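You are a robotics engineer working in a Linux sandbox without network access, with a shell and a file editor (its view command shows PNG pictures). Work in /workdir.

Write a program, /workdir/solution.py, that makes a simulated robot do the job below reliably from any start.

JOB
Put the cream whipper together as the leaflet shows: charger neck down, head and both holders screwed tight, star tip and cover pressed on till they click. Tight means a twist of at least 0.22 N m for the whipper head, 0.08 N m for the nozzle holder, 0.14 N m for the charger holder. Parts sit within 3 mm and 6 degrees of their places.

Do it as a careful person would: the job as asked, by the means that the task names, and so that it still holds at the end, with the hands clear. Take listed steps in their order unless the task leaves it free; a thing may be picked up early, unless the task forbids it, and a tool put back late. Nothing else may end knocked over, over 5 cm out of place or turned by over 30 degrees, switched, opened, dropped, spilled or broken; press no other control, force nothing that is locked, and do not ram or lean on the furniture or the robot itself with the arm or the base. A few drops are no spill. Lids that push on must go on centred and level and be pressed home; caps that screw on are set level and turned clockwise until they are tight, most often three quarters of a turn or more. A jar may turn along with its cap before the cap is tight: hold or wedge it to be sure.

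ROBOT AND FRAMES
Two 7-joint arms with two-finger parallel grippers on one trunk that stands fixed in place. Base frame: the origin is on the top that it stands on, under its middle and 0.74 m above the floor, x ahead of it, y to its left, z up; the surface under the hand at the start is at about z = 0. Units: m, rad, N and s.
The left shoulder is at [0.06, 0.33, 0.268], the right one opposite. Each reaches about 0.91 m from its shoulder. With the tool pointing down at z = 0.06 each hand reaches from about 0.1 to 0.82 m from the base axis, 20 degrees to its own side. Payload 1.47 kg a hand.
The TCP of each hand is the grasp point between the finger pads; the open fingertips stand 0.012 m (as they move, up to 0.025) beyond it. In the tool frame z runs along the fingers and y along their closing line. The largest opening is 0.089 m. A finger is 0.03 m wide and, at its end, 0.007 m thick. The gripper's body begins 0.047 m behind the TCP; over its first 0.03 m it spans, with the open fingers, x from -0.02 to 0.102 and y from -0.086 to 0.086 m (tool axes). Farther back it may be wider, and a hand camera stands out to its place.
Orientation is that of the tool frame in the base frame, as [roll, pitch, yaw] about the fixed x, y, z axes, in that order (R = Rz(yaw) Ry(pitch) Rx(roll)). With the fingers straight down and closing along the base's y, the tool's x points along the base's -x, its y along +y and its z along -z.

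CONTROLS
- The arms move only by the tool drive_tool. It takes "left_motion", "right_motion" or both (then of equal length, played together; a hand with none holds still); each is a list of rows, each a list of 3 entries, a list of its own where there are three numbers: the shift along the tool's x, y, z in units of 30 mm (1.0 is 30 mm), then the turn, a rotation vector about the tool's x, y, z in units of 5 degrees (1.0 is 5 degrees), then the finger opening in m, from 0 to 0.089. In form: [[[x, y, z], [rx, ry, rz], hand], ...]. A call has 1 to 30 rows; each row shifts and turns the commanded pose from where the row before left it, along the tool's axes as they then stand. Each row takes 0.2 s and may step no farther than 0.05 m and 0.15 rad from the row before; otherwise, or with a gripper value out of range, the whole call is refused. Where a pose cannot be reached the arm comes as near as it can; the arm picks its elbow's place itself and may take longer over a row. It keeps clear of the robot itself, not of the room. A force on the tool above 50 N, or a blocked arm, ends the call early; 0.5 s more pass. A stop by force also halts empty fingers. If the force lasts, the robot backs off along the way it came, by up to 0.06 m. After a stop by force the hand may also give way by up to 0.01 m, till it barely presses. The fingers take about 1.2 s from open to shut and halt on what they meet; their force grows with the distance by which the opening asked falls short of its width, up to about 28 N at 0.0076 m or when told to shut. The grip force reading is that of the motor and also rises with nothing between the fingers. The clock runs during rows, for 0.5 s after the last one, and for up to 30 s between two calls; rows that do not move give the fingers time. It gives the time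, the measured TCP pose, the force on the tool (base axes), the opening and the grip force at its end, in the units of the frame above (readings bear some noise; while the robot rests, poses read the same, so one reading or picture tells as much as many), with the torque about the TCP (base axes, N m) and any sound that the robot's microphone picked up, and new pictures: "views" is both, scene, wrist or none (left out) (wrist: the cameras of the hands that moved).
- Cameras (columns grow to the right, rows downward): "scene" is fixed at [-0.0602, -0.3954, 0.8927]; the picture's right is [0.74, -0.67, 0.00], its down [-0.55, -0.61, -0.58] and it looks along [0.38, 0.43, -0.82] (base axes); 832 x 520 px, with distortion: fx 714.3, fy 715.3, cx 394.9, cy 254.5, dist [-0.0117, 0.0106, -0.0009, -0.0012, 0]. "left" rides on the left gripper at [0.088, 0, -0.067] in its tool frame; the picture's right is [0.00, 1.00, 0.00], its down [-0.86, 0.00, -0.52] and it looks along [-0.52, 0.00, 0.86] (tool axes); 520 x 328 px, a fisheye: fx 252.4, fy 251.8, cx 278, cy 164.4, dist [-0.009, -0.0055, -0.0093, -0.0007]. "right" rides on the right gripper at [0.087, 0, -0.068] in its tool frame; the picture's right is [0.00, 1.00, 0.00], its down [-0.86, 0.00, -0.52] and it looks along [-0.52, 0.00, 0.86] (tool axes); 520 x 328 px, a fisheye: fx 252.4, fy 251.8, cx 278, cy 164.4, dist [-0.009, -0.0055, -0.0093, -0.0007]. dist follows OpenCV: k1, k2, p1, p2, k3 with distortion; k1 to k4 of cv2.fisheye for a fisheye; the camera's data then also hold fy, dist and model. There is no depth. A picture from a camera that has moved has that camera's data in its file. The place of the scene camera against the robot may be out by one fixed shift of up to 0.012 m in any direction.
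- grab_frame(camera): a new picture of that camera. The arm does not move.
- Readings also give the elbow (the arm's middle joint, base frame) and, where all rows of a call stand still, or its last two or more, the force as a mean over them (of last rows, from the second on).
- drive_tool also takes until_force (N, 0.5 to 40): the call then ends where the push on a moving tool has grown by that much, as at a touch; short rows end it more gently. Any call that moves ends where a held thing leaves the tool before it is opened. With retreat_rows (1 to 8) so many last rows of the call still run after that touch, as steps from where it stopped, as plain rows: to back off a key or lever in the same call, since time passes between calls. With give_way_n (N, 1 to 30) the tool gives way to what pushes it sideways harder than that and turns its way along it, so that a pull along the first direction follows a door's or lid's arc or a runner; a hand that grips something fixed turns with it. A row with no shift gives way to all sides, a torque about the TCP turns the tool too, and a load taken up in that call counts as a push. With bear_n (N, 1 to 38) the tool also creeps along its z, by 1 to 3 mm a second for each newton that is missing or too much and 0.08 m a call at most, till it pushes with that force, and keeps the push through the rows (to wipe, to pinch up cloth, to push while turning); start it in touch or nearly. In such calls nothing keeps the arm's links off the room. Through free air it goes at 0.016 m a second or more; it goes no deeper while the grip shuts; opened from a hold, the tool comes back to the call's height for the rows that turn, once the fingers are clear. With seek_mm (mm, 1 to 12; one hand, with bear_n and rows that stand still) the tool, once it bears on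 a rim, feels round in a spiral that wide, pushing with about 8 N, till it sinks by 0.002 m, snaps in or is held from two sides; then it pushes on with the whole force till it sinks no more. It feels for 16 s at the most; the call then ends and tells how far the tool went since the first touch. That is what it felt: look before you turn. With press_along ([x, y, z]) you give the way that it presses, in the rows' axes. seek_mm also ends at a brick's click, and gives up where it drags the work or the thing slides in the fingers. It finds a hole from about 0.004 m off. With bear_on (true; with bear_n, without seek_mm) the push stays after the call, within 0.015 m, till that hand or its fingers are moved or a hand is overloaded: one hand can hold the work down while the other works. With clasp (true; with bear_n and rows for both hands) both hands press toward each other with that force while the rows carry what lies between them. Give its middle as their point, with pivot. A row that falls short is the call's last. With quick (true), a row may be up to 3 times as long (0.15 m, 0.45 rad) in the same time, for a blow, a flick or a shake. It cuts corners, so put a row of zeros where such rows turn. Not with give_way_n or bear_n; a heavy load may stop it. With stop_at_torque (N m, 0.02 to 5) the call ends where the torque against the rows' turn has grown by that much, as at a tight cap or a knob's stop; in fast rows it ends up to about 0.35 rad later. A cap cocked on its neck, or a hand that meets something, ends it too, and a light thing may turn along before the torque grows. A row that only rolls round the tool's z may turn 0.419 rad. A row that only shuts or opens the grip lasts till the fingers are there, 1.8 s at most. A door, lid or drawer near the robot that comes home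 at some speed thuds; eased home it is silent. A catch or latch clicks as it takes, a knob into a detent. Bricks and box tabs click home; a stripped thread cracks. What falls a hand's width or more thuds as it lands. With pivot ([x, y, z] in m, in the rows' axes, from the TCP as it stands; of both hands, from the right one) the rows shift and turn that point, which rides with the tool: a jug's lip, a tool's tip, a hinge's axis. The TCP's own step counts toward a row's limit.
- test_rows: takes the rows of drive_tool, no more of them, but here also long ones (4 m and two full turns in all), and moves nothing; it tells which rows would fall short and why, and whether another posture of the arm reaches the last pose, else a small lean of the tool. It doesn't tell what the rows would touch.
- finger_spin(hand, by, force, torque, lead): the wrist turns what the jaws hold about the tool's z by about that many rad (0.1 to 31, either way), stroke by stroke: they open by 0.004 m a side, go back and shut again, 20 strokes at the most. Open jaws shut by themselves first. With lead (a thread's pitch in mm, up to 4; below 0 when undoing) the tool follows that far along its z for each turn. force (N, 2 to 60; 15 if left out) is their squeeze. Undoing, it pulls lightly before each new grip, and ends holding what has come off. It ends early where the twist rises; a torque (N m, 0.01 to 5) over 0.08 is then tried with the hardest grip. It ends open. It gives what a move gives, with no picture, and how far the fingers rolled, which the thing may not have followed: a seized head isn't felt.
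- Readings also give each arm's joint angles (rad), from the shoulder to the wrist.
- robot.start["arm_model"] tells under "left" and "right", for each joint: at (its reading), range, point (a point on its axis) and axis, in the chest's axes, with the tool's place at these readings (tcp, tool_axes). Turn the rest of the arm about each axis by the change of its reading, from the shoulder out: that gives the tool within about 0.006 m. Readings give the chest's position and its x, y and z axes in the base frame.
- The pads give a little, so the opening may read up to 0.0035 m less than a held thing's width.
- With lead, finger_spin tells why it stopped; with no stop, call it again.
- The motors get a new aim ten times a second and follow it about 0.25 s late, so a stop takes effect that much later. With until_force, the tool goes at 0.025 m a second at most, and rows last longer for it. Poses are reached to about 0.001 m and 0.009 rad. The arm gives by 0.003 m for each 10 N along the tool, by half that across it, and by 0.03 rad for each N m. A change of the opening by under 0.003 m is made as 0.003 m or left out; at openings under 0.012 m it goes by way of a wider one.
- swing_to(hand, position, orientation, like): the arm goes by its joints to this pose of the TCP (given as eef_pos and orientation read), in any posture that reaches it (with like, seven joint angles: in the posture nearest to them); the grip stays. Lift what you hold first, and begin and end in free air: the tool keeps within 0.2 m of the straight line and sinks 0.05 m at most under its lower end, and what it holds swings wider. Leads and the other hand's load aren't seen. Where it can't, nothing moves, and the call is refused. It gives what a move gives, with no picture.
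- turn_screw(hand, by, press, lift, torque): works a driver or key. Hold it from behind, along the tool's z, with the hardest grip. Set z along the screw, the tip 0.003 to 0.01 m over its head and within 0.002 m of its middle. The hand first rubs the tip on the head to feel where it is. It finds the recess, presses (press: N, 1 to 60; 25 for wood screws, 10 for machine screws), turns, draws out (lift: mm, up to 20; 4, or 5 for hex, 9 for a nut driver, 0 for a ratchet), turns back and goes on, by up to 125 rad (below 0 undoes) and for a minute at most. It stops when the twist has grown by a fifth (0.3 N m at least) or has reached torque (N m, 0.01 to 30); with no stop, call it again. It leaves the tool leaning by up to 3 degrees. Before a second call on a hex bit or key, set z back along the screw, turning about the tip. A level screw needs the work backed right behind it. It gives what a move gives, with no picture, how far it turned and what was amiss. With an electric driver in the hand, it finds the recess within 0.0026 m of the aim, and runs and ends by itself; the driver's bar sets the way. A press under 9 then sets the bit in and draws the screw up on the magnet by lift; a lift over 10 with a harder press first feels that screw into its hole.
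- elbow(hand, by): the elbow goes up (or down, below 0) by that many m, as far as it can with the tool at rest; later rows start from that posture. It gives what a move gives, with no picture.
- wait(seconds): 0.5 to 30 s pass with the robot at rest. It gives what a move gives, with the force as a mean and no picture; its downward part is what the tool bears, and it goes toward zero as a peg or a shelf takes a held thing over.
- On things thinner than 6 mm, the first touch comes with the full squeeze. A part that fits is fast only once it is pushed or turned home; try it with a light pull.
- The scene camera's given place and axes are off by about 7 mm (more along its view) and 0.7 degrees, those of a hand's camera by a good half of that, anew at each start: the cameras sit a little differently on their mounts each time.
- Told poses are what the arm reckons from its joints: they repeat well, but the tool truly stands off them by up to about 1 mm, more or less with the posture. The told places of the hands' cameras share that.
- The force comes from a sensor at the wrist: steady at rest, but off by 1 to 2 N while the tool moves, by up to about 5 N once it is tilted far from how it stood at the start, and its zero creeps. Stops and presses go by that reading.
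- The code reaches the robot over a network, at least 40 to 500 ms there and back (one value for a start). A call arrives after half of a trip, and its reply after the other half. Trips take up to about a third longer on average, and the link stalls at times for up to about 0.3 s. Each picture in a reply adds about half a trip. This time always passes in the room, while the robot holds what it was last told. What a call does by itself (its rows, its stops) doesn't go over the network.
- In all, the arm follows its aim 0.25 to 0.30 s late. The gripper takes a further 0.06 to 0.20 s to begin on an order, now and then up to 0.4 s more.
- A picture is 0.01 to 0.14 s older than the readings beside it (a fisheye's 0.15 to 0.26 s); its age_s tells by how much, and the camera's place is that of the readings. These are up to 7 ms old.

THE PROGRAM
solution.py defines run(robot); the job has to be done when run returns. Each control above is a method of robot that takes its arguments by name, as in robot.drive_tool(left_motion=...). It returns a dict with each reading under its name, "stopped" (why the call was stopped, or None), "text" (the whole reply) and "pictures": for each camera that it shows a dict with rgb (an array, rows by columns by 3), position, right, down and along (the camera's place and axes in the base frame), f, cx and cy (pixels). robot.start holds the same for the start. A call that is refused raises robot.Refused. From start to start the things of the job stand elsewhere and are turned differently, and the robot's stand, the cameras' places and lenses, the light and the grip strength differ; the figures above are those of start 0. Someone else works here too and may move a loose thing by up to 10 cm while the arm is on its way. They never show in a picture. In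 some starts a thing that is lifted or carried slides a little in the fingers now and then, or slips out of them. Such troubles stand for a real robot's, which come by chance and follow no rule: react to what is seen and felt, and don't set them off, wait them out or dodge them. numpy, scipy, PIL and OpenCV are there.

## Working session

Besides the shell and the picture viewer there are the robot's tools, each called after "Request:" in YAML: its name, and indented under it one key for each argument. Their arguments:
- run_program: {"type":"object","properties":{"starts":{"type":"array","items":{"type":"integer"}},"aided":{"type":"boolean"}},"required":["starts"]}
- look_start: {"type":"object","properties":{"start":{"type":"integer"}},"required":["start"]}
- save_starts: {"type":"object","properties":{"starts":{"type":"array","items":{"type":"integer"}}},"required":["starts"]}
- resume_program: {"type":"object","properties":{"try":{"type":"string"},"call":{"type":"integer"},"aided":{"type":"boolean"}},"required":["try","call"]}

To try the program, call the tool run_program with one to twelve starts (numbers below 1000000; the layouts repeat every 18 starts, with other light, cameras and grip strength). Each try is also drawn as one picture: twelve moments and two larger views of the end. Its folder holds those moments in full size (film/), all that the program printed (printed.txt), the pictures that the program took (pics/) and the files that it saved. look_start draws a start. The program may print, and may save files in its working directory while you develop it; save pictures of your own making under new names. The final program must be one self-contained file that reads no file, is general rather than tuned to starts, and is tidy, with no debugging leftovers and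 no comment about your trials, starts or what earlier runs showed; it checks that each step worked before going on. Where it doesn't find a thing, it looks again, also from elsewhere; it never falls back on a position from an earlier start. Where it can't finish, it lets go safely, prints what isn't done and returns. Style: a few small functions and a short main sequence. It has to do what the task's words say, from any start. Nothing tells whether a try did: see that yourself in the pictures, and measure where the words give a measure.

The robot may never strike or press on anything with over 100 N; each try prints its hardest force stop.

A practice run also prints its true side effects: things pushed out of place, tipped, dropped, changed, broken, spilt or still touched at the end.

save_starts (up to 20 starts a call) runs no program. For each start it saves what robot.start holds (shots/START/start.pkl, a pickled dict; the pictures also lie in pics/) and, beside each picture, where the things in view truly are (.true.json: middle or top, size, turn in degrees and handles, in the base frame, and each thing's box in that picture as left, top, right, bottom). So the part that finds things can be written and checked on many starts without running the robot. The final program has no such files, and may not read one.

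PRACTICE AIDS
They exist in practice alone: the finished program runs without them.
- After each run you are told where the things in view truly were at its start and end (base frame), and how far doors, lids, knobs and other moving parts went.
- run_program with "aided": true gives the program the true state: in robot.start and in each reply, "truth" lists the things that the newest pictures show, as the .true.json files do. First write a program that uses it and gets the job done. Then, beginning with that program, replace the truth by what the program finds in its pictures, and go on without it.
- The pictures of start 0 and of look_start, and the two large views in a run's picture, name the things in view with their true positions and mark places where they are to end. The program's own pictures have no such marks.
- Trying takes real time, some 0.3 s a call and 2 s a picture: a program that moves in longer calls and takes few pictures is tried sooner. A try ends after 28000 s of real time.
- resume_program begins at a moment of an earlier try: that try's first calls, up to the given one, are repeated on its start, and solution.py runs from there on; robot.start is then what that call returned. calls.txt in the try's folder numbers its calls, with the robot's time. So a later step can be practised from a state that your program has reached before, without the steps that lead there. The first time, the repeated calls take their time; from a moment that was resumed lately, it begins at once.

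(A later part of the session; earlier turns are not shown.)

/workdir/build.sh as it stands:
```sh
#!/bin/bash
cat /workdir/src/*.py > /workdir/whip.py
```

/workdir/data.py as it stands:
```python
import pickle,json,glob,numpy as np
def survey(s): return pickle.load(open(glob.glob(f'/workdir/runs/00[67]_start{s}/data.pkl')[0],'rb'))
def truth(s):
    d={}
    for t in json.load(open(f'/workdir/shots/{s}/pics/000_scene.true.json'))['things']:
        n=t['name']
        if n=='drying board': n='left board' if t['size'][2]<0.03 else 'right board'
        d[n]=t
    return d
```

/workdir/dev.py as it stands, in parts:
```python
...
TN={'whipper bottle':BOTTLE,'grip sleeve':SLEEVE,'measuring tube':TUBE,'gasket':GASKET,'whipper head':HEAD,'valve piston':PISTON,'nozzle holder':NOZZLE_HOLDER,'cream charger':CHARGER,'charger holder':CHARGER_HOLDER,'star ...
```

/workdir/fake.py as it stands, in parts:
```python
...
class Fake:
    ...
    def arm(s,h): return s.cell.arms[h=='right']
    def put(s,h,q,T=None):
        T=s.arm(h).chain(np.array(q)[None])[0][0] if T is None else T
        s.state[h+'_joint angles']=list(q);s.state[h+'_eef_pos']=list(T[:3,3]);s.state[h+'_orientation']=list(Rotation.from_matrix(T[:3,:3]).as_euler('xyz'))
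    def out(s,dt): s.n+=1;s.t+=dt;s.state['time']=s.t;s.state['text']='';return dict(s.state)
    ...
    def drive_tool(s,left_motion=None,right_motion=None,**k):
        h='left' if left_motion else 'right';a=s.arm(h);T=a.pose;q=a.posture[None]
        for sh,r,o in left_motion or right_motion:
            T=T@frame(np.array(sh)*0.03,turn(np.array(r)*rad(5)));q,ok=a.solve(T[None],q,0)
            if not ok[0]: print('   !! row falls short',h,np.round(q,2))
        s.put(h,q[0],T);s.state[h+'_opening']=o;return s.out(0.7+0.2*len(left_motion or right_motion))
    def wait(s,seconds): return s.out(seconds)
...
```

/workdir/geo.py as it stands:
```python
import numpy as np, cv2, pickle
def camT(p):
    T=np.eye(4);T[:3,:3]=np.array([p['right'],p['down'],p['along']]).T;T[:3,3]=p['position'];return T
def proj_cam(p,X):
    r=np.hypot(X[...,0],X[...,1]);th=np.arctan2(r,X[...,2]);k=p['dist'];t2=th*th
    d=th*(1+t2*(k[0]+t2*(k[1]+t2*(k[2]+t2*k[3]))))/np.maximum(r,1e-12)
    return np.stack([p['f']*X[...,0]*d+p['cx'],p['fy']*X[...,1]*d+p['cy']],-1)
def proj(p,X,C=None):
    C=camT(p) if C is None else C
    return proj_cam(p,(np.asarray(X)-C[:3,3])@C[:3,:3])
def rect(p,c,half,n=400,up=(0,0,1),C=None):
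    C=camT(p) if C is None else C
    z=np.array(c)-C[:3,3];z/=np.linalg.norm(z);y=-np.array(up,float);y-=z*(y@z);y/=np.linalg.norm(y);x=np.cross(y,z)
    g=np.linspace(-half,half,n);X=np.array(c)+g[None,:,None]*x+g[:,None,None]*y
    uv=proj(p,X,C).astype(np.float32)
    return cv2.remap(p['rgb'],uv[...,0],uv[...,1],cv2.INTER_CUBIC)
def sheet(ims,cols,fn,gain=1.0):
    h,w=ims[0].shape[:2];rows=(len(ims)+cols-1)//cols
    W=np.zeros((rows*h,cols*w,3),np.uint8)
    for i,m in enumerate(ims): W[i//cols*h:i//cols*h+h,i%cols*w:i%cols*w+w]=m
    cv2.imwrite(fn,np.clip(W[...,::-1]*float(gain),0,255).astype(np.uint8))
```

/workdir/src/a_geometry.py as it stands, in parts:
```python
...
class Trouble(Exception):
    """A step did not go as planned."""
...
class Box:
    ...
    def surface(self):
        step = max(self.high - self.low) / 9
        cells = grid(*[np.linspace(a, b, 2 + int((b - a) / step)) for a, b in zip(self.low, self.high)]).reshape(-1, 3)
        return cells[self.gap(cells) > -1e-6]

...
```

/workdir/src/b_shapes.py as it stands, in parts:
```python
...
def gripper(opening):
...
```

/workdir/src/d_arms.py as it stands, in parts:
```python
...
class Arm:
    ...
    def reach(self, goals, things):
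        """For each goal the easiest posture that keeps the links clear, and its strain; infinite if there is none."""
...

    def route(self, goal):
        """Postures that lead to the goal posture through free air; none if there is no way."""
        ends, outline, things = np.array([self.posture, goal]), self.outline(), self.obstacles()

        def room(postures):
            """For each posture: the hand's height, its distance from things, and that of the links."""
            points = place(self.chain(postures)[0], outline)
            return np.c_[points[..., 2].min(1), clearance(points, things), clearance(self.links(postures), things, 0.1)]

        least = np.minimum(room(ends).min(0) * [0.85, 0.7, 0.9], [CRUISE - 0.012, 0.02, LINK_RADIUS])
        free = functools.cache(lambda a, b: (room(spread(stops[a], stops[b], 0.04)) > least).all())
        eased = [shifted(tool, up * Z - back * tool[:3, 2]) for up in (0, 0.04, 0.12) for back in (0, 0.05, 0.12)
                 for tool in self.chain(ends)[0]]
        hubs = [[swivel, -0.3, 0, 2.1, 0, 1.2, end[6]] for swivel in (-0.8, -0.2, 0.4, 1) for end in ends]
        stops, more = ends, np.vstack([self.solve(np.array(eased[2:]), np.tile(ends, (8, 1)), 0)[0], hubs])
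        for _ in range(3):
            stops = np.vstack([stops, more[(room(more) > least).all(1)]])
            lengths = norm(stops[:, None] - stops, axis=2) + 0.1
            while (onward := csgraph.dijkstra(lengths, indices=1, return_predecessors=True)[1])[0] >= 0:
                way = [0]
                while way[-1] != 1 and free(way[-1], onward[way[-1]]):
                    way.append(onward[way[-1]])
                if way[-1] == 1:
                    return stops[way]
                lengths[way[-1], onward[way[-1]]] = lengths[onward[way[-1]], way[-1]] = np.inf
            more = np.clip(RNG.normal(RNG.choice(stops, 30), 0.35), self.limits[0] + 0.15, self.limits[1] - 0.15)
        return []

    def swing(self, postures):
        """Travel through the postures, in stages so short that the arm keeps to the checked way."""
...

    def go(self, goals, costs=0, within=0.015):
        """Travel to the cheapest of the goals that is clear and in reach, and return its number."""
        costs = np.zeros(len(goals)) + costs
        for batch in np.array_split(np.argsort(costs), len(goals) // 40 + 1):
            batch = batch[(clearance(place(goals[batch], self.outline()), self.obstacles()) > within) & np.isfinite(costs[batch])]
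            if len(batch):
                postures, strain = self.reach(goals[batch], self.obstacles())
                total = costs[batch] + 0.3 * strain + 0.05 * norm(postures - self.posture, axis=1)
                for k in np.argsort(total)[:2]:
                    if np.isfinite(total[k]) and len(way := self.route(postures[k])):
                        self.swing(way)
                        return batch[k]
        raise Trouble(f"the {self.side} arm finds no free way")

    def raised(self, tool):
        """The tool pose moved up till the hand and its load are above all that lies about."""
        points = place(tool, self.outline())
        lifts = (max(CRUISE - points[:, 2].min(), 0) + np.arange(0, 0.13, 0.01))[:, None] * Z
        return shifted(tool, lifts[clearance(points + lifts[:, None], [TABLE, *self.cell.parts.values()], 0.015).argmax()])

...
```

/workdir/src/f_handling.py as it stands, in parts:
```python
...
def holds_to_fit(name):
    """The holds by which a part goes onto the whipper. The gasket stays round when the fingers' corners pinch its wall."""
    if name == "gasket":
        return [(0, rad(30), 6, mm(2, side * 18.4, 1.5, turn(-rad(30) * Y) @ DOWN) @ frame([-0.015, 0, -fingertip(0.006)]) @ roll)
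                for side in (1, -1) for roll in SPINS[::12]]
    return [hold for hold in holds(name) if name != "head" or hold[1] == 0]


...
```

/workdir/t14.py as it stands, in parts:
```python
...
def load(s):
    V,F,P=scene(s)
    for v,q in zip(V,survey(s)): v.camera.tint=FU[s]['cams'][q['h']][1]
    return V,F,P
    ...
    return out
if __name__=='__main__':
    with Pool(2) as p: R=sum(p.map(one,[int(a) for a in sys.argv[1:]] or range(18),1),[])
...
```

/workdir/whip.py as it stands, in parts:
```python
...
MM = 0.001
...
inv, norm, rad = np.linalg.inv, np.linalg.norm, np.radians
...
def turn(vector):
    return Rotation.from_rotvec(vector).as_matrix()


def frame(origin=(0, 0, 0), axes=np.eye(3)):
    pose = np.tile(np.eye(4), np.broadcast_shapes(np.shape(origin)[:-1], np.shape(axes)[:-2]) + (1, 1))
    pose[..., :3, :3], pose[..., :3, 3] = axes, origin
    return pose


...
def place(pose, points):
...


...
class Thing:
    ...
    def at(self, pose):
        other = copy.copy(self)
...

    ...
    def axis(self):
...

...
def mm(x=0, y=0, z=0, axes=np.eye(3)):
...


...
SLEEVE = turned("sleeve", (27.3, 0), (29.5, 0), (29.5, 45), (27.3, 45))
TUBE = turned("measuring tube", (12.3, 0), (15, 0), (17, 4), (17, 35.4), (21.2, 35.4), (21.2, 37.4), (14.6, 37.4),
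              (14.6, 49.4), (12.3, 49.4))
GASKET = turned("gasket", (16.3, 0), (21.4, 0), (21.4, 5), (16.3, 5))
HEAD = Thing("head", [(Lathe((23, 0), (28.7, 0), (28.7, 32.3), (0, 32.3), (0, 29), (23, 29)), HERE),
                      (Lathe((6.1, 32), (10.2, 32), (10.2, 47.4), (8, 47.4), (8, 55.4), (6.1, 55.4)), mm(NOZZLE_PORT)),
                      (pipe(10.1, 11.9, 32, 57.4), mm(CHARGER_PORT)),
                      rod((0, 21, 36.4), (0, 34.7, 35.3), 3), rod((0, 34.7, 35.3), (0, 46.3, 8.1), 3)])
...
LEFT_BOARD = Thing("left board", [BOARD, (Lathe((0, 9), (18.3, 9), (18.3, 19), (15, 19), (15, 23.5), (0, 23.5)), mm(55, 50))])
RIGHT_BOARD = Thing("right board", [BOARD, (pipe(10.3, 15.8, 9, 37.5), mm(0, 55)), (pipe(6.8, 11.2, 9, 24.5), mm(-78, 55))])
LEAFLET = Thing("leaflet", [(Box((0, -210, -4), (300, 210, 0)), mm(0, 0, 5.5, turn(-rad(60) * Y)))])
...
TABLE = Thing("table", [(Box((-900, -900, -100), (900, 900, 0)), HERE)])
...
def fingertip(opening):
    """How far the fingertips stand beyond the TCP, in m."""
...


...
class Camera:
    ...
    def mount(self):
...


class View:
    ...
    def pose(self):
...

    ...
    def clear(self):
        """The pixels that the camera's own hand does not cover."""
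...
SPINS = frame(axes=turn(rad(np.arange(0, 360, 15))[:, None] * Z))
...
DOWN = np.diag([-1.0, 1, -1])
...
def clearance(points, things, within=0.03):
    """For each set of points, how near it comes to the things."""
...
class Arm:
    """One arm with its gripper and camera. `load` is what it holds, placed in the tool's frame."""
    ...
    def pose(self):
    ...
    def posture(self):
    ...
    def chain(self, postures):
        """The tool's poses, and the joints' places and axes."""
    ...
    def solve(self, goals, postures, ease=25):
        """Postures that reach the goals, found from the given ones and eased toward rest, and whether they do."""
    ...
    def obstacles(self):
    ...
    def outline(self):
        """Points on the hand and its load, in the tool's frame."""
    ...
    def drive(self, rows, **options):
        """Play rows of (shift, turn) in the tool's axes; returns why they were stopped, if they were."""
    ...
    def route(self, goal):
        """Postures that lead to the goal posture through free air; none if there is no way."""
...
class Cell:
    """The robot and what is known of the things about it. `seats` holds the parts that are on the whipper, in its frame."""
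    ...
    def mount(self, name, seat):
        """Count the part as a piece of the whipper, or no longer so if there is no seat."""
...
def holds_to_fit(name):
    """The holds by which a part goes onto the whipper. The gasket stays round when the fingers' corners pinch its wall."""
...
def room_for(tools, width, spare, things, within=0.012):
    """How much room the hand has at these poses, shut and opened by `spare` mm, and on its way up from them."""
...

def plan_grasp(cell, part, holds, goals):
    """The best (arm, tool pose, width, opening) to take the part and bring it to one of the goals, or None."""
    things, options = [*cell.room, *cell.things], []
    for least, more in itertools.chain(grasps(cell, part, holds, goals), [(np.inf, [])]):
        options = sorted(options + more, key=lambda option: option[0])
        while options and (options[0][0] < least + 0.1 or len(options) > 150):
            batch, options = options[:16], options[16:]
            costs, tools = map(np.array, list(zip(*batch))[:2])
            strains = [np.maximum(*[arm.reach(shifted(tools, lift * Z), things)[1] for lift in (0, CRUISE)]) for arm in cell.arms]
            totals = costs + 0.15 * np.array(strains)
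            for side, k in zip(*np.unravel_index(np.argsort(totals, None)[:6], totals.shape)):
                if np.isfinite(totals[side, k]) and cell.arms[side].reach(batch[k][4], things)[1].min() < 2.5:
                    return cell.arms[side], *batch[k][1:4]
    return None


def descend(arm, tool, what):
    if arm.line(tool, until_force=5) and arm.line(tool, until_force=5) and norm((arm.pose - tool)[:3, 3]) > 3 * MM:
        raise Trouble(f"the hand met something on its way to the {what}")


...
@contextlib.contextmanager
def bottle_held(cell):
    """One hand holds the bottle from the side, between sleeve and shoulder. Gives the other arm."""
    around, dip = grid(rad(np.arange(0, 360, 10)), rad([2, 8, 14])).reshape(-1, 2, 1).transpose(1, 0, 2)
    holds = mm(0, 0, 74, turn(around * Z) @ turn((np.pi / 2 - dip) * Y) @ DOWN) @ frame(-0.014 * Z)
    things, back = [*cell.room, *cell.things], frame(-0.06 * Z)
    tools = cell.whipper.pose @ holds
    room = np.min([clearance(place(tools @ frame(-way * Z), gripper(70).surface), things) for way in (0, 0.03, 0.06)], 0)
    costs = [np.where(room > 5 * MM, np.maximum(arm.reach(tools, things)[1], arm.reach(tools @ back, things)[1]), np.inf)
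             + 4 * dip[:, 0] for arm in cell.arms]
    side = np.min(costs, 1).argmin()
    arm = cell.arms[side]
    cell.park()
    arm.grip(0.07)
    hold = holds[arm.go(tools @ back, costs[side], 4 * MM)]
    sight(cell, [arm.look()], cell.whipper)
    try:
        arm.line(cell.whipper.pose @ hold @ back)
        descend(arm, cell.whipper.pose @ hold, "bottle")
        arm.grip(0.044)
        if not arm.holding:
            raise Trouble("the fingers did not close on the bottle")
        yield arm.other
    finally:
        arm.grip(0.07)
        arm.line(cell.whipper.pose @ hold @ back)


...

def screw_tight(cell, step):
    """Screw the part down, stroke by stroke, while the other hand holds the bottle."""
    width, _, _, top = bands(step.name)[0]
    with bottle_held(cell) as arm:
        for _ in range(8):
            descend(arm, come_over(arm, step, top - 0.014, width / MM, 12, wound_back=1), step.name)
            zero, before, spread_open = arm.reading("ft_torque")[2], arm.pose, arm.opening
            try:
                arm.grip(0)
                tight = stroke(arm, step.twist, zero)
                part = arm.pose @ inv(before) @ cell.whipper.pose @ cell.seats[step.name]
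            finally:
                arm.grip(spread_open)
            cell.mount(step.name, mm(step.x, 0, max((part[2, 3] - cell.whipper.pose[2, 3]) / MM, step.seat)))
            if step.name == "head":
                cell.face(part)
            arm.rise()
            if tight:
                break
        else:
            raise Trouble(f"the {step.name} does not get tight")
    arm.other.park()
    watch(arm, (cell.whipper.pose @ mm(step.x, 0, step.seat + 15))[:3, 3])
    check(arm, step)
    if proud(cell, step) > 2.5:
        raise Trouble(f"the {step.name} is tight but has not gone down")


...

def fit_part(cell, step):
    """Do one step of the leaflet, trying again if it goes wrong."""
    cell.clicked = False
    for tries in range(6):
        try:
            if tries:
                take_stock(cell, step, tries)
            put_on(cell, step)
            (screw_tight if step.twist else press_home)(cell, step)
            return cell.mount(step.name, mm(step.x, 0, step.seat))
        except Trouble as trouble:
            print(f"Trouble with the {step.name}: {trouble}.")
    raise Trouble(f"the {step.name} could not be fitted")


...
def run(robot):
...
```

```bash
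cd /workdir; cat > plan_test.py <<'E'
# planning test: kinematic fake, vision stubbed
import sys,io,pickle,time,traceback,types
from fake import *
import whip as W
from multiprocessing import Pool
GT=pickle.load(open('gt.pkl','rb'))
class F2(Fake):
    def __init__(s,start):
        super().__init__(start);s.block={'left':0,'right':0};s.notes=[]
    def drive_tool(s,left_motion=None,right_motion=None,**k):
        h='left' if left_motion else 'right';a=s.arm(h);T=a.pose;q=a.posture[None];rows=left_motion or right_motion
        assert 1<=len(rows)<=30
        for sh,r,o in rows:
            assert norm(sh)*0.03<0.0501 and 0<=o<=0.089,(sh,r,o)
            T=T@frame(np.array(sh)*0.03,turn(np.array(r)*rad(5)));q,ok=a.solve(T[None],q,0)
            if not ok[0]:
                d=norm(a.chain(q)[0][0][:3,3]-T[:3,3])
                if d>1e-3 or Rotation.from_matrix(a.chain(q)[0][0][:3,:3].T@T[:3,:3]).magnitude()>0.13: s.notes.append(f'short {h} {d*1e3:.0f}mm {np.round(q[0],1)} {sys._getframe(4).f_code.co_name}');break
        s.put(h,q[0],T);s.state[h+'_opening']=max(o,s.block[h])
        if o>s.block[h]+1e-3: s.block[h]=0
        if 'until_force' not in k and 'bear_n' not in k and np.any([r[0] for r in rows]):
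            P=place(T,a.outline())
            for t in a.obstacles():
                if (g:=clearance(P,[t]))<-0.001: s.notes.append(f'HIT {h} {t.name} {g*1e3:.0f} in {sys._getframe(4).f_code.co_name}')
        return s.out(0.7+0.2*len(rows))
def one(st):
    rb=F2(st);G=GT[st];out=io.StringIO();sys.stdout=out;t0=time.time();W.RNG=np.random.default_rng(0)
    parts={m.name:m.at(G['parts'][m.name]) for m in TN.values()}
    for n in('sleeve','gasket'):
        if parts[n].axis[2]<-0.5: parts[n]=parts[n].at(parts[n].pose@mm(0,0,parts[n].solids[0][0].height*1e3,turn(np.pi*X)))
    W.find_furniture=lambda v:[f.at(p) for f,p in zip((LEFT_BOARD,RIGHT_BOARD,LEAFLET),G['F'])]
    W.search=lambda v,p,sc:(0.6,parts[p.name]);W.best_fit=lambda v,ps,sc:(0.6,ps[0]);W.refined=lambda v,p,sc:(0.6,p)
    W.fit=lambda v,loose,*a,**k:[0.6]*len(loose);W.nearest_views=lambda *a:[];W.Arm.look=lambda a:rb.out(1.2)
    def inspect(cell,step,views):
        z=cell.seats[step.name][2,3]*1e3 if step.name in cell.seats else None
        cell.mount(step.name,mm(step.x,0,step.seat if z is not None or (step.name=='sleeve' and st%2) else step.rest))
    W.inspect=inspect
    def push(arm,most,enough):
        if most>20: arm.cell.clicked=True
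    W.push=push
    cnt=[0]
    def stroke(arm,tight,zero):
        a=2.6-arm.posture[6];n=int(a/0.3)+1;arm.drive([(0*Z,a/n*Z)]*n,bear_n=3);cnt[0]+=a;print(f' st{np.degrees(a):.0f}',end='')
        if cnt[0]>6*np.pi:
            arm.drive([(0*Z,(6*np.pi-cnt[0])/n*Z)]*n,bear_n=3);cnt[0]=0;rb.t+=45;return True
    W.stroke=stroke
    og=O['grip']
    def grip(arm,o):
        fn=sys._getframe(1)
        if fn.f_code.co_name=='pick' and o<fn.f_locals['width']*MM: rb.block[arm.side]=fn.f_locals['width']*MM
        if fn.f_code.co_name=='bottle_held' and o<0.05: rb.block[arm.side]=0.051;print(f' [hold {arm.side} {fn.f_locals["costs"][fn.f_locals["side"]].min():.1f}]',end='')
        if fn.f_code.co_name=='screw_tight' and o==0: rb.block[arm.side]=fn.f_locals['width']
        og(arm,o)
    W.Arm.grip=grip
    def plan(cell,part,holds,goals):
        t=time.time();r=O['plan_grasp'](cell,part,holds,goals)
        if r: h=inv(part.pose)@r[1]@frame(fingertip(r[2]*MM)*Z);print(f' ({r[0].side[0]} lean{np.degrees(np.arccos(-h[2,2].clip(-1,1))):.0f} z{h[2,3]*1e3:.0f} w{r[2]:.0f}+{r[3]-r[2]:.0f} {time.time()-t:.0f}s)',end='')
        else: print(f' (none {time.time()-t:.0f}s)',end='')
        return r
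    W.plan_grasp=plan
    def fit_part(cell,step):
        print(f'\n   {step.name}:',end='');t=time.time();O['fit_part'](cell,step);print(f' {rb.t:.0f}s cpu{time.time()-t:.0f}',*dict.fromkeys(rb.notes),end='');rb.notes.clear()
    W.fit_part=fit_part
    def init(c,robot): rb.cell=c;O['init'](c,robot)
    W.Cell.__init__=init
    try: W.run(rb)
    except Exception: traceback.print_exc(file=out)
    sys.stdout=sys.__stdout__
    return f'== {st} cpu {time.time()-t0:.0f} calls {rb.n} t {rb.t:.0f}'+out.getvalue()
O=dict(grip=W.Arm.grip,plan_grasp=W.plan_grasp,fit_part=W.fit_part,init=W.Cell.__init__)
if __name__=='__main__':
    with Pool(2) as p:
        for r in p.imap(one,[int(a) for a in sys.argv[1:]] or range(18)): print(r,flush=True)
E
time OMP_NUM_THREADS=1 timeout 550 python plan_test.py 1 0
```

```text
== 1 cpu 14 calls 231 t 383
   sleeve: (l lean0 z33 w7+16 2s) 127s cpu2
   measuring tube: (r lean0 z38 w29+16 1s) 192s cpu1
   gasket: (none 0s) (l lean0 z-9 w43+16 0s) (none 0s) (none 1s)Trouble with the gasket: the gasket cannot be grasped where it lies.
 (none 0s) (none 1s)Trouble with the gasket: the gasket cannot be grasped where it lies.
 (none 0s) (none 1s)Trouble with the gasket: the gasket cannot be grasped where it lies.
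 (none 0s) (none 1s)Trouble with the gasket: the gasket cannot be grasped where it lies.
 (none 0s) (none 1s)Trouble with the gasket: the gasket cannot be grasped where it lies.
 (none 0s) (none 1s)Trouble with the gasket: the gasket cannot be grasped where it lies.
Stopped, since the gasket could not be fitted. Not fitted: gasket, head, piston, nozzle holder, charger, charger holder, star tip, cover.

== 0 cpu 54 calls 273 t 458
   sleeve: (l lean0 z33 w7+16 2s) 158s cpu41 short right 11mm [ 0.5 -1.1  1.8  3.  -0.8  0.6  2.6] rise
   measuring tube: (l lean75 z54 w29+16 2s) 216s cpu3
   gasket: (none 0s) (l lean0 z-9 w43+16 0s) (none 0s) (none 1s)Trouble with the gasket: the gasket cannot be grasped where it lies.
 (none 0s) (none 1s)Trouble with the gasket: the gasket cannot be grasped where it lies.
 (none 0s) (none 1s)Trouble with the gasket: the gasket cannot be grasped where it lies.
 (none 0s) (none 1s)Trouble with the gasket: the gasket cannot be grasped where it lies.
 (none 0s) (none 1s)Trouble with the gasket: the gasket cannot be grasped where it lies.
 (none 0s) (none 1s)Trouble with the gasket: the gasket cannot be grasped where it lies.
Stopped, since the gasket could not be fitted. Not fitted: gasket, head, piston, nozzle holder, charger, charger holder, star tip, cover.

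real	0m54.616s
user	1m4.448s
sys	0m3.773s
```

```bash
cd /workdir; cat > t16.py <<'E'
from dev import *
g=GASKET.at(mm(350,200,0));tube=TUBE.at(mm(z=82.6))
for cost,lean,w,h in holds_to_fit('gasket'):
    T=(g.pose@h)[None]
    print(clearance(place(T,gripper(6).surface[:230]),[TABLE])*1e3,clearance(place(T,gripper(9).surface),[g])*1e3,room_for((mm(z=132)@h)[None],6,7,[tube],0.003)*1e3,room_for(T,6,16,[TABLE],0.003)*1e3,room_for(T,6,8,[TABLE],0.003)*1e3,T[0,:3,2],len(gripper(6).surface),[len(s.surface) for s,a in gripper(6).solids])
E
python t16.py
```

```text
[1.5] [0.6] [1.24] [1.25] [1.25] [ 0.5   0.   -0.87] 3266 [210, 234, 166, 192, 210, 234, 166, 192, 252, 312, 414, 414, 270]
[1.5] [0.6] [1.24] [1.25] [1.25] [ 0.5   0.   -0.87] 3266 [210, 234, 166, 192, 210, 234, 166, 192, 252, 312, 414, 414, 270]
[1.5] [0.6] [1.63] [1.25] [1.25] [ 0.5   0.   -0.87] 3266 [210, 234, 166, 192, 210, 234, 166, 192, 252, 312, 414, 414, 270]
[1.5] [0.6] [1.63] [1.25] [1.25] [ 0.5   0.   -0.87] 3266 [210, 234, 166, 192, 210, 234, 166, 192, 252, 312, 414, 414, 270]
```

```bash
cd /workdir; python - <<'E'
s=open('src/f_handling.py').read()
s=s.replace("(0, rad(30), 6, mm(2, side * 18.4, 1.5,","(0, rad(30), 7, mm(2, side * 18.4, 2,")
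open('src/f_handling.py','w').write(s)
s=open('plan_test.py').read()
s=s.replace("    def init(c,robot)","""    def route(a,goal):
        t=time.time();r=O['route'](a,goal)
        if time.time()-t>3 or not len(r): rb.notes.append(f'route {a.side} {time.time()-t:.0f}s n{len(r)} {sys._getframe(2).f_code.co_name}'+(f' {np.round(a.posture,1)}>{np.round(goal,1)}' if VERB else ''))
        return r
    W.Arm.route=route
    def init(c,robot)""").replace("O=dict(","VERB=len(sys.argv)<4 and len(sys.argv)>1\nO=dict(route=W.Arm.route,")
open('plan_test.py','w').write(s)
E
./build.sh; time OMP_NUM_THREADS=1 timeout 550 python plan_test.py 1 0
```

```text
== 1 cpu 32 calls 431 t 752
   sleeve: (l lean0 z33 w7+16 1s) 127s cpu2
   measuring tube: (r lean0 z38 w29+16 1s) 192s cpu1
   gasket: (none 0s) (l lean0 z-9 w43+16 0s) (l lean30 z9 w7+16 0s) 309s cpu9 route right 7s n4 watch [-0.2 -0.9 -0.4  2.3 -0.3  1.7 -2. ]>[ 1.2  0.3  0.2  3.   0.7 -1.3  1.4]
   head: (l lean0 z15 w57+16 0s) [hold left 2.3] st302 st255 st315 st315 516s cpu11 route left 3s n0 watch [-0.2 -0.9 -0.4  2.3 -0.3  1.7 -2. ]>[ 1.3  0.8  0.1  1.6 -0.6  2.   1.3] route left 6s n0 watch [-0.2 -0.9 -0.4  2.3 -0.3  1.7 -2. ]>[ 1.3  0.6  0.1  1.8 -0.6  1.9  1.3]
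   piston: (l lean0 z27 w10+16 1s)Trouble with the piston: the left arm finds no free way.
Trouble with the piston: the left arm finds no free way.
 (l lean0 z27 w10+16 1s)Trouble with the piston: the left arm finds no free way.
Trouble with the piston: the left arm finds no free way.
 (l lean0 z27 w10+16 1s)Trouble with the piston: the left arm finds no free way.
Trouble with the piston: the left arm finds no free way.
Stopped, since the piston could not be fitted. Not fitted: piston, nozzle holder, charger, charger holder, star tip, cover.

== 0 cpu 141 calls 381 t 706
   sleeve: (l lean0 z33 w7+16 2s) 158s cpu41 route right 25s n0 watch [-0.2 -0.9 -0.4  2.3 -0.3  1.7 -2. ]>[ 0.2 -1.3  2.2  2.9 -0.7  0.6  2.8] route right 13s n3 watch [-0.2 -0.9 -0.4  2.3 -0.3  1.7 -2. ]>[ 0.3 -1.2  2.1  3.  -0.7  0.5  2.7] short right 11mm [ 0.5 -1.1  1.8  3.  -0.8  0.6  2.6] rise
   measuring tube: (l lean75 z54 w29+16 2s) 216s cpu3
   gasket: (none 0s) (l lean0 z-9 w43+16 0s) (l lean30 z9 w7+16 0s) 327s cpu24 route right 6s n0 watch [-0.2 -0.9 -0.4  2.3 -0.3  1.7 -2. ]>[ 1.4  1.  -0.   1.5 -0.8  2.2  2.7] route right 6s n0 watch [-0.2 -0.9 -0.4  2.3 -0.3  1.7 -2. ]>[ 1.4  0.9  0.   1.5 -0.7  2.1  2.7] route right 10s n0 watch [-0.2 -0.9 -0.4  2.3 -0.3  1.7 -2. ]>[ 1.2  1.3 -0.1  0.9 -0.5  2.6  2.6]
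   head: (l lean0 z15 w57+16 0s) [hold right 2.1] st225 st263 st223 st266 st213Trouble with the head: the right arm finds no free way.
 [hold right 2.1] st308 st252 st306 st310Trouble with the head: the right arm finds no free way.
Trouble with the head: the right arm finds no free way.
Trouble with the head: the right arm finds no free way.
Trouble with the head: the right arm finds no free way.
Trouble with the head: the right arm finds no free way.
Stopped, since the head could not be fitted. Not fitted: head, piston, nozzle holder, charger, charger holder, star tip, cover.

real	2m21.913s
user	2m45.576s
sys	0m7.488s
```

```bash
cd /workdir; python - <<'E'
s=open('src/d_arms.py').read()
a=s.index('    def go(self');b=s.index('    def raised(')
s=s[:a]+'''    def go(self, goals, costs=0, within=0.015):
        """Travel to the cheapest of the goals that is clear and in easy reach, and return its number."""
        costs, options = np.zeros(len(goals)) + costs, []
        order = np.argsort(costs)[:np.isfinite(costs).sum()]
        for batch in np.array_split(order, len(order) // 60 + 1):
            if len(options) > 5 and options[5][0] < costs[batch[0]] + 0.5:
                break
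            batch = batch[clearance(place(goals[batch], self.outline()), self.obstacles()) > within]
            postures, strain = self.reach(goals[batch], self.obstacles())
            totals = costs[batch] + 0.3 * strain + 0.1 * strain ** 2 + 0.05 * norm(postures - self.posture, axis=1)
            options = sorted(options + [option for option in zip(totals, batch, postures) if np.isfinite(option[0])])
        for effort in (1, 4):
            for _, number, posture in options[:6]:
                if len(way := self.route(posture, effort)):
                    self.swing(way)
                    return number
        raise Trouble(f"the {self.side} arm finds no free way")

'''+s[b:]
s=s.replace("def route(self, goal):","def route(self, goal, effort):").replace("        for _ in range(3):\n            stops = np.vstack","        for _ in range(effort):\n            stops = np.vstack")
open('src/d_arms.py','w').write(s)
s=open('plan_test.py').read()
s=s.replace("def route(a,goal):","def route(a,goal,e):").replace("O['route'](a,goal)","O['route'](a,goal,e)").replace("f'route {a.side}","f'route{e} {a.side}")
s=s.replace("    def init(c,robot)","""    def tinit(e,*a):
        print(' <'+'>'.join(f'{f.name}:{f.lineno}' for f in traceback.extract_stack()[:-1] if 'whip' in f.filename)[-110:]+'>',end='');Exception.__init__(e,*a)
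        if VERB: c=rb.cell;c.robot=None;pickle.dump(c,open(f'/tmp/cell{st}.pkl','wb'));c.robot=rb;raise SystemError
    W.Trouble.__init__=tinit
    def init(c,robot)""").replace("except Exception: traceback.print_exc(file=out)","except SystemError: print(*rb.notes)\n    except Exception: traceback.print_exc(file=out)")
open('plan_test.py','w').write(s)
E
./build.sh; time OMP_NUM_THREADS=1 timeout 550 python plan_test.py 1 0
```

```text
== 1 cpu 14 calls 307 t 537
   sleeve: (l lean0 z33 w7+16 2s) 125s cpu2
   measuring tube: (r lean0 z38 w29+16 1s) 186s cpu2
   gasket: (none 0s) (l lean0 z-9 w43+16 0s) (l lean30 z9 w7+16 0s) 295s cpu3
   head: (l lean0 z15 w57+16 0s) [hold left 2.3] st302 st255 st300 st240 496s cpu3
   piston: (l lean0 z27 w10+16 1s) <run:1551>fit_part:1519>put_on:1374>go:848>

== 0 cpu 21 calls 303 t 527
   sleeve: (l lean0 z33 w7+16 2s) 149s cpu3
   measuring tube: (l lean75 z54 w29+16 2s) 209s cpu4
   gasket: (none 0s) (l lean0 z-9 w43+16 0s) (l lean30 z9 w7+16 0s) 318s cpu4 route1 right 1s n0 watch [-0.2 -0.9 -0.4  2.3 -0.3  1.7 -2. ]>[ 1.3  0.4  0.2  2.  -0.7  1.8  1.3]
   head: (l lean0 z15 w57+16 0s) [hold right 2.1] st225 st263 st223 st266 st213 <run:1551>fit_part:1520>screw_tight:1490>park:865>go:848>route1 right 1s n0 watch [-0.2 -0.9 -0.4  2.3 -0.3  1.7 -2. ]>[ 1.3  0.5  0.1  1.9 -0.8  1.8 -2.2] route1 right 0s n0 watch [-0.2 -0.9 -0.4  2.3 -0.3  1.7 -2. ]>[ 1.4  0.6  0.1  1.8 -0.8  1.9 -2.1] route1 right 1s n0 watch [-0.2 -0.9 -0.4  2.3 -0.3  1.7 -2. ]>[ 1.3  0.5  0.1  1.8 -0.7  1.9 -2.2] short left 0mm [ 0.6  0.1  0.4  2.2 -0.   0.9 -2.9] screw_tight short left 0mm [ 0.4  0.1  0.6  2.2 -0.1  0.9 -2.9] grip short left 0mm [ 0.2  0.1  0.8  2.1 -0.1  1.  -2.9] rise short left 0mm [ 0.1  0.   0.9  2.1 -0.   1.  -2.9] rise short left 0mm [ 0.7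  0.1  0.3  2.2 -0.   0.9 -2.9] screw_tight short left 0mm [ 0.6  0.1  0.4  2.2 -0.   0.9 -2.9] grip short left 0mm [ 0.6  0.   0.4  2.1 -0.   1.  -2.9] rise short left 0mm [ 0.5  0.   0.5  2.1 -0.   1.  -2.9] rise short left 0mm [ 0.7  0.1  0.3  2.2 -0.   0.9 -2.9] screw_tight short left 0mm [ 0.6  0.1  0.4  2.2 -0.   0.9 -2.9] grip short left 0mm [ 0.6  0.1  0.4  2.1 -0.   0.9 -2.9] rise short left 0mm [ 0.6  0.   0.5  2.1 -0.   1.  -2.9] rise short left 0mm [ 0.7  0.1  0.3  2.2 -0.   0.9 -2.9] screw_tight short left 0mm [ 0.6  0.1  0.5  2.2 -0.1  0.9 -2.9] grip short left 0mm [ 0.5  0.1  0.6  2.1 -0.   1.  -2.9] rise short left 0mm [ 0.4  0.   0.6  2.1 -0.   1.  -2.9] rise short left 0mm [ 0.7  0.1  0.3  2.2 -0.   0.9 -2.9] screw_tight route1 right 0s n0 park [ 1.4  0.9 -0.   1.4 -0.7  2.2  2.7]>[-0.2 -0.9 -0.4  2.3 -0.3  1.7 -2. ] route4 right 3s n0 park [ 1.4  0.9 -0.   1.4 -0.7  2.2  2.7]>[-0.2 -0.9 -0.4  2.3 -0.3  1.7 -2. ]

real	0m21.698s
user	0m34.579s
sys	0m0.532s
```

```bash
cd /workdir; cat > t16.py <<'E'
from dev import *
for z in (70,74):
 for back in (14,10,18):
  for dip in (2,5,8,11,14,20):
    H=gripper(51).at(mm(0,0,z,turn((np.pi/2-rad(dip))*Y)@DOWN)@frame(-back*MM*Z))
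    T=SPINS@frame((0.107+0.018+fingertip(0.057))*Z,DOWN)
    c=[clearance(place(T,gripper(o).surface),[H]).min()*1e3 for o in (57,69)]
    head=clearance(place(SPINS@mm(z=107),HEAD.surface),[H]).min()*1e3
    print(z,back,dip,np.round(c,1),'head %.1f'%head,'low %.0f'%(place(H.pose,H.surface)[:,2].min()*1e3),'sleeve %.1f'%(clearance(place(H.pose,H.surface),[SLEEVE.at(mm(z=11.7))])*1e3))
E
python t16.py; python - <<'E'
import pickle
s=pickle.load(open('/workdir/shots/0/start.pkl','rb'));print(s['arm_model']['left']['range'])
E
```

```text
70 14 2 [10.3  7.8] head 18.7 low 15 sleeve -0.9
70 14 5 [3.3 1.5] head 15.3 low 20 sleeve -0.6
70 14 8 [-1.9 -2.9] head 11.9 low 25 sleeve -0.5
70 14 11 [-6.5 -7.7] head 8.5 low 31 sleeve -0.5
70 14 14 [-11.4 -12.7] head 5.1 low 36 sleeve -0.5
70 14 20 [-12.5 -12.2] head -1.4 low 47 sleeve -0.5
70 10 2 [7.6 5.2] head 17.0 low 15 sleeve -0.9
70 10 5 [ 1.6 -1. ] head 13.8 low 20 sleeve -0.6
70 10 8 [-3.9 -5.9] head 10.6 low 25 sleeve -0.5
70 10 11 [ -9.2 -10.4] head 7.5 low 30 sleeve -0.5
70 10 14 [-13.9 -14. ] head 4.4 low 35 sleeve -0.5
70 10 20 [-12.7 -14. ] head -1.5 low 46 sleeve -0.5
70 18 2 [13.1 10.8] head 21.1 low 15 sleeve -0.9
70 18 5 [6.2 3.8] head 17.6 low 21 sleeve -0.6
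70 18 8 [ 0.4 -2.2] head 14.2 low 26 sleeve -0.5
70 18 11 [-5.  -7.6] head 10.8 low 31 sleeve -0.5
70 18 14 [-10.2 -12.7] head 7.4 low 37 sleeve -0.5
70 18 20 [-14.  -12.3] head 1.4 low 48 sleeve -0.5
74 14 2 [7.5 5.4] head 15.6 low 19 sleeve 2.1
74 14 5 [ 1.6 -0.2] head 12.2 low 24 sleeve 1.6
74 14 8 [-3.  -5.6] head 8.9 low 29 sleeve 1.2
74 14 11 [ -8.2 -10.8] head 5.7 low 35 sleeve 1.0
74 14 14 [-13.2 -14. ] head 2.8 low 40 sleeve 0.6
74 14 20 [-12.3 -13.9] head -1.4 low 51 sleeve 0.4
74 10 2 [4.9 2.2] head 13.4 low 19 sleeve 1.8
74 10 5 [-1.5 -2.5] head 10.1 low 24 sleeve 1.2
74 10 8 [-5.8 -6.9] head 6.9 low 29 sleeve 0.8
74 10 11 [-10.4 -11.6] head 3.8 low 34 sleeve 0.2
74 10 14 [-14. -14.] head 0.7 low 39 sleeve 0.5
74 10 20 [-14. -14.] head -4.1 low 50 sleeve 0.3
74 18 2 [10.5  7.9] head 17.7 low 19 sleeve 2.2
74 18 5 [3.3 0.7] head 15.1 low 25 sleeve 2.0
74 18 8 [-2.7 -4. ] head 12.0 low 30 sleeve 1.8
74 18 11 [-7.7 -8.9] head 9.1 low 35 sleeve 1.8
74 18 14 [-12.7 -14. ] head 6.4 low 41 sleeve 1.6
74 18 20 [-12.3 -13.9] head 2.6 low 52 sleeve 1.6
[[-3.05433, 3.05433], [-2.02458, 2.05949], [-3.05433, 3.05433], [-0.05236, 3.15905], [-3.05433, 3.05433], [-1.65806, 3.10669], [-3.05433, 3.05433]]
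```

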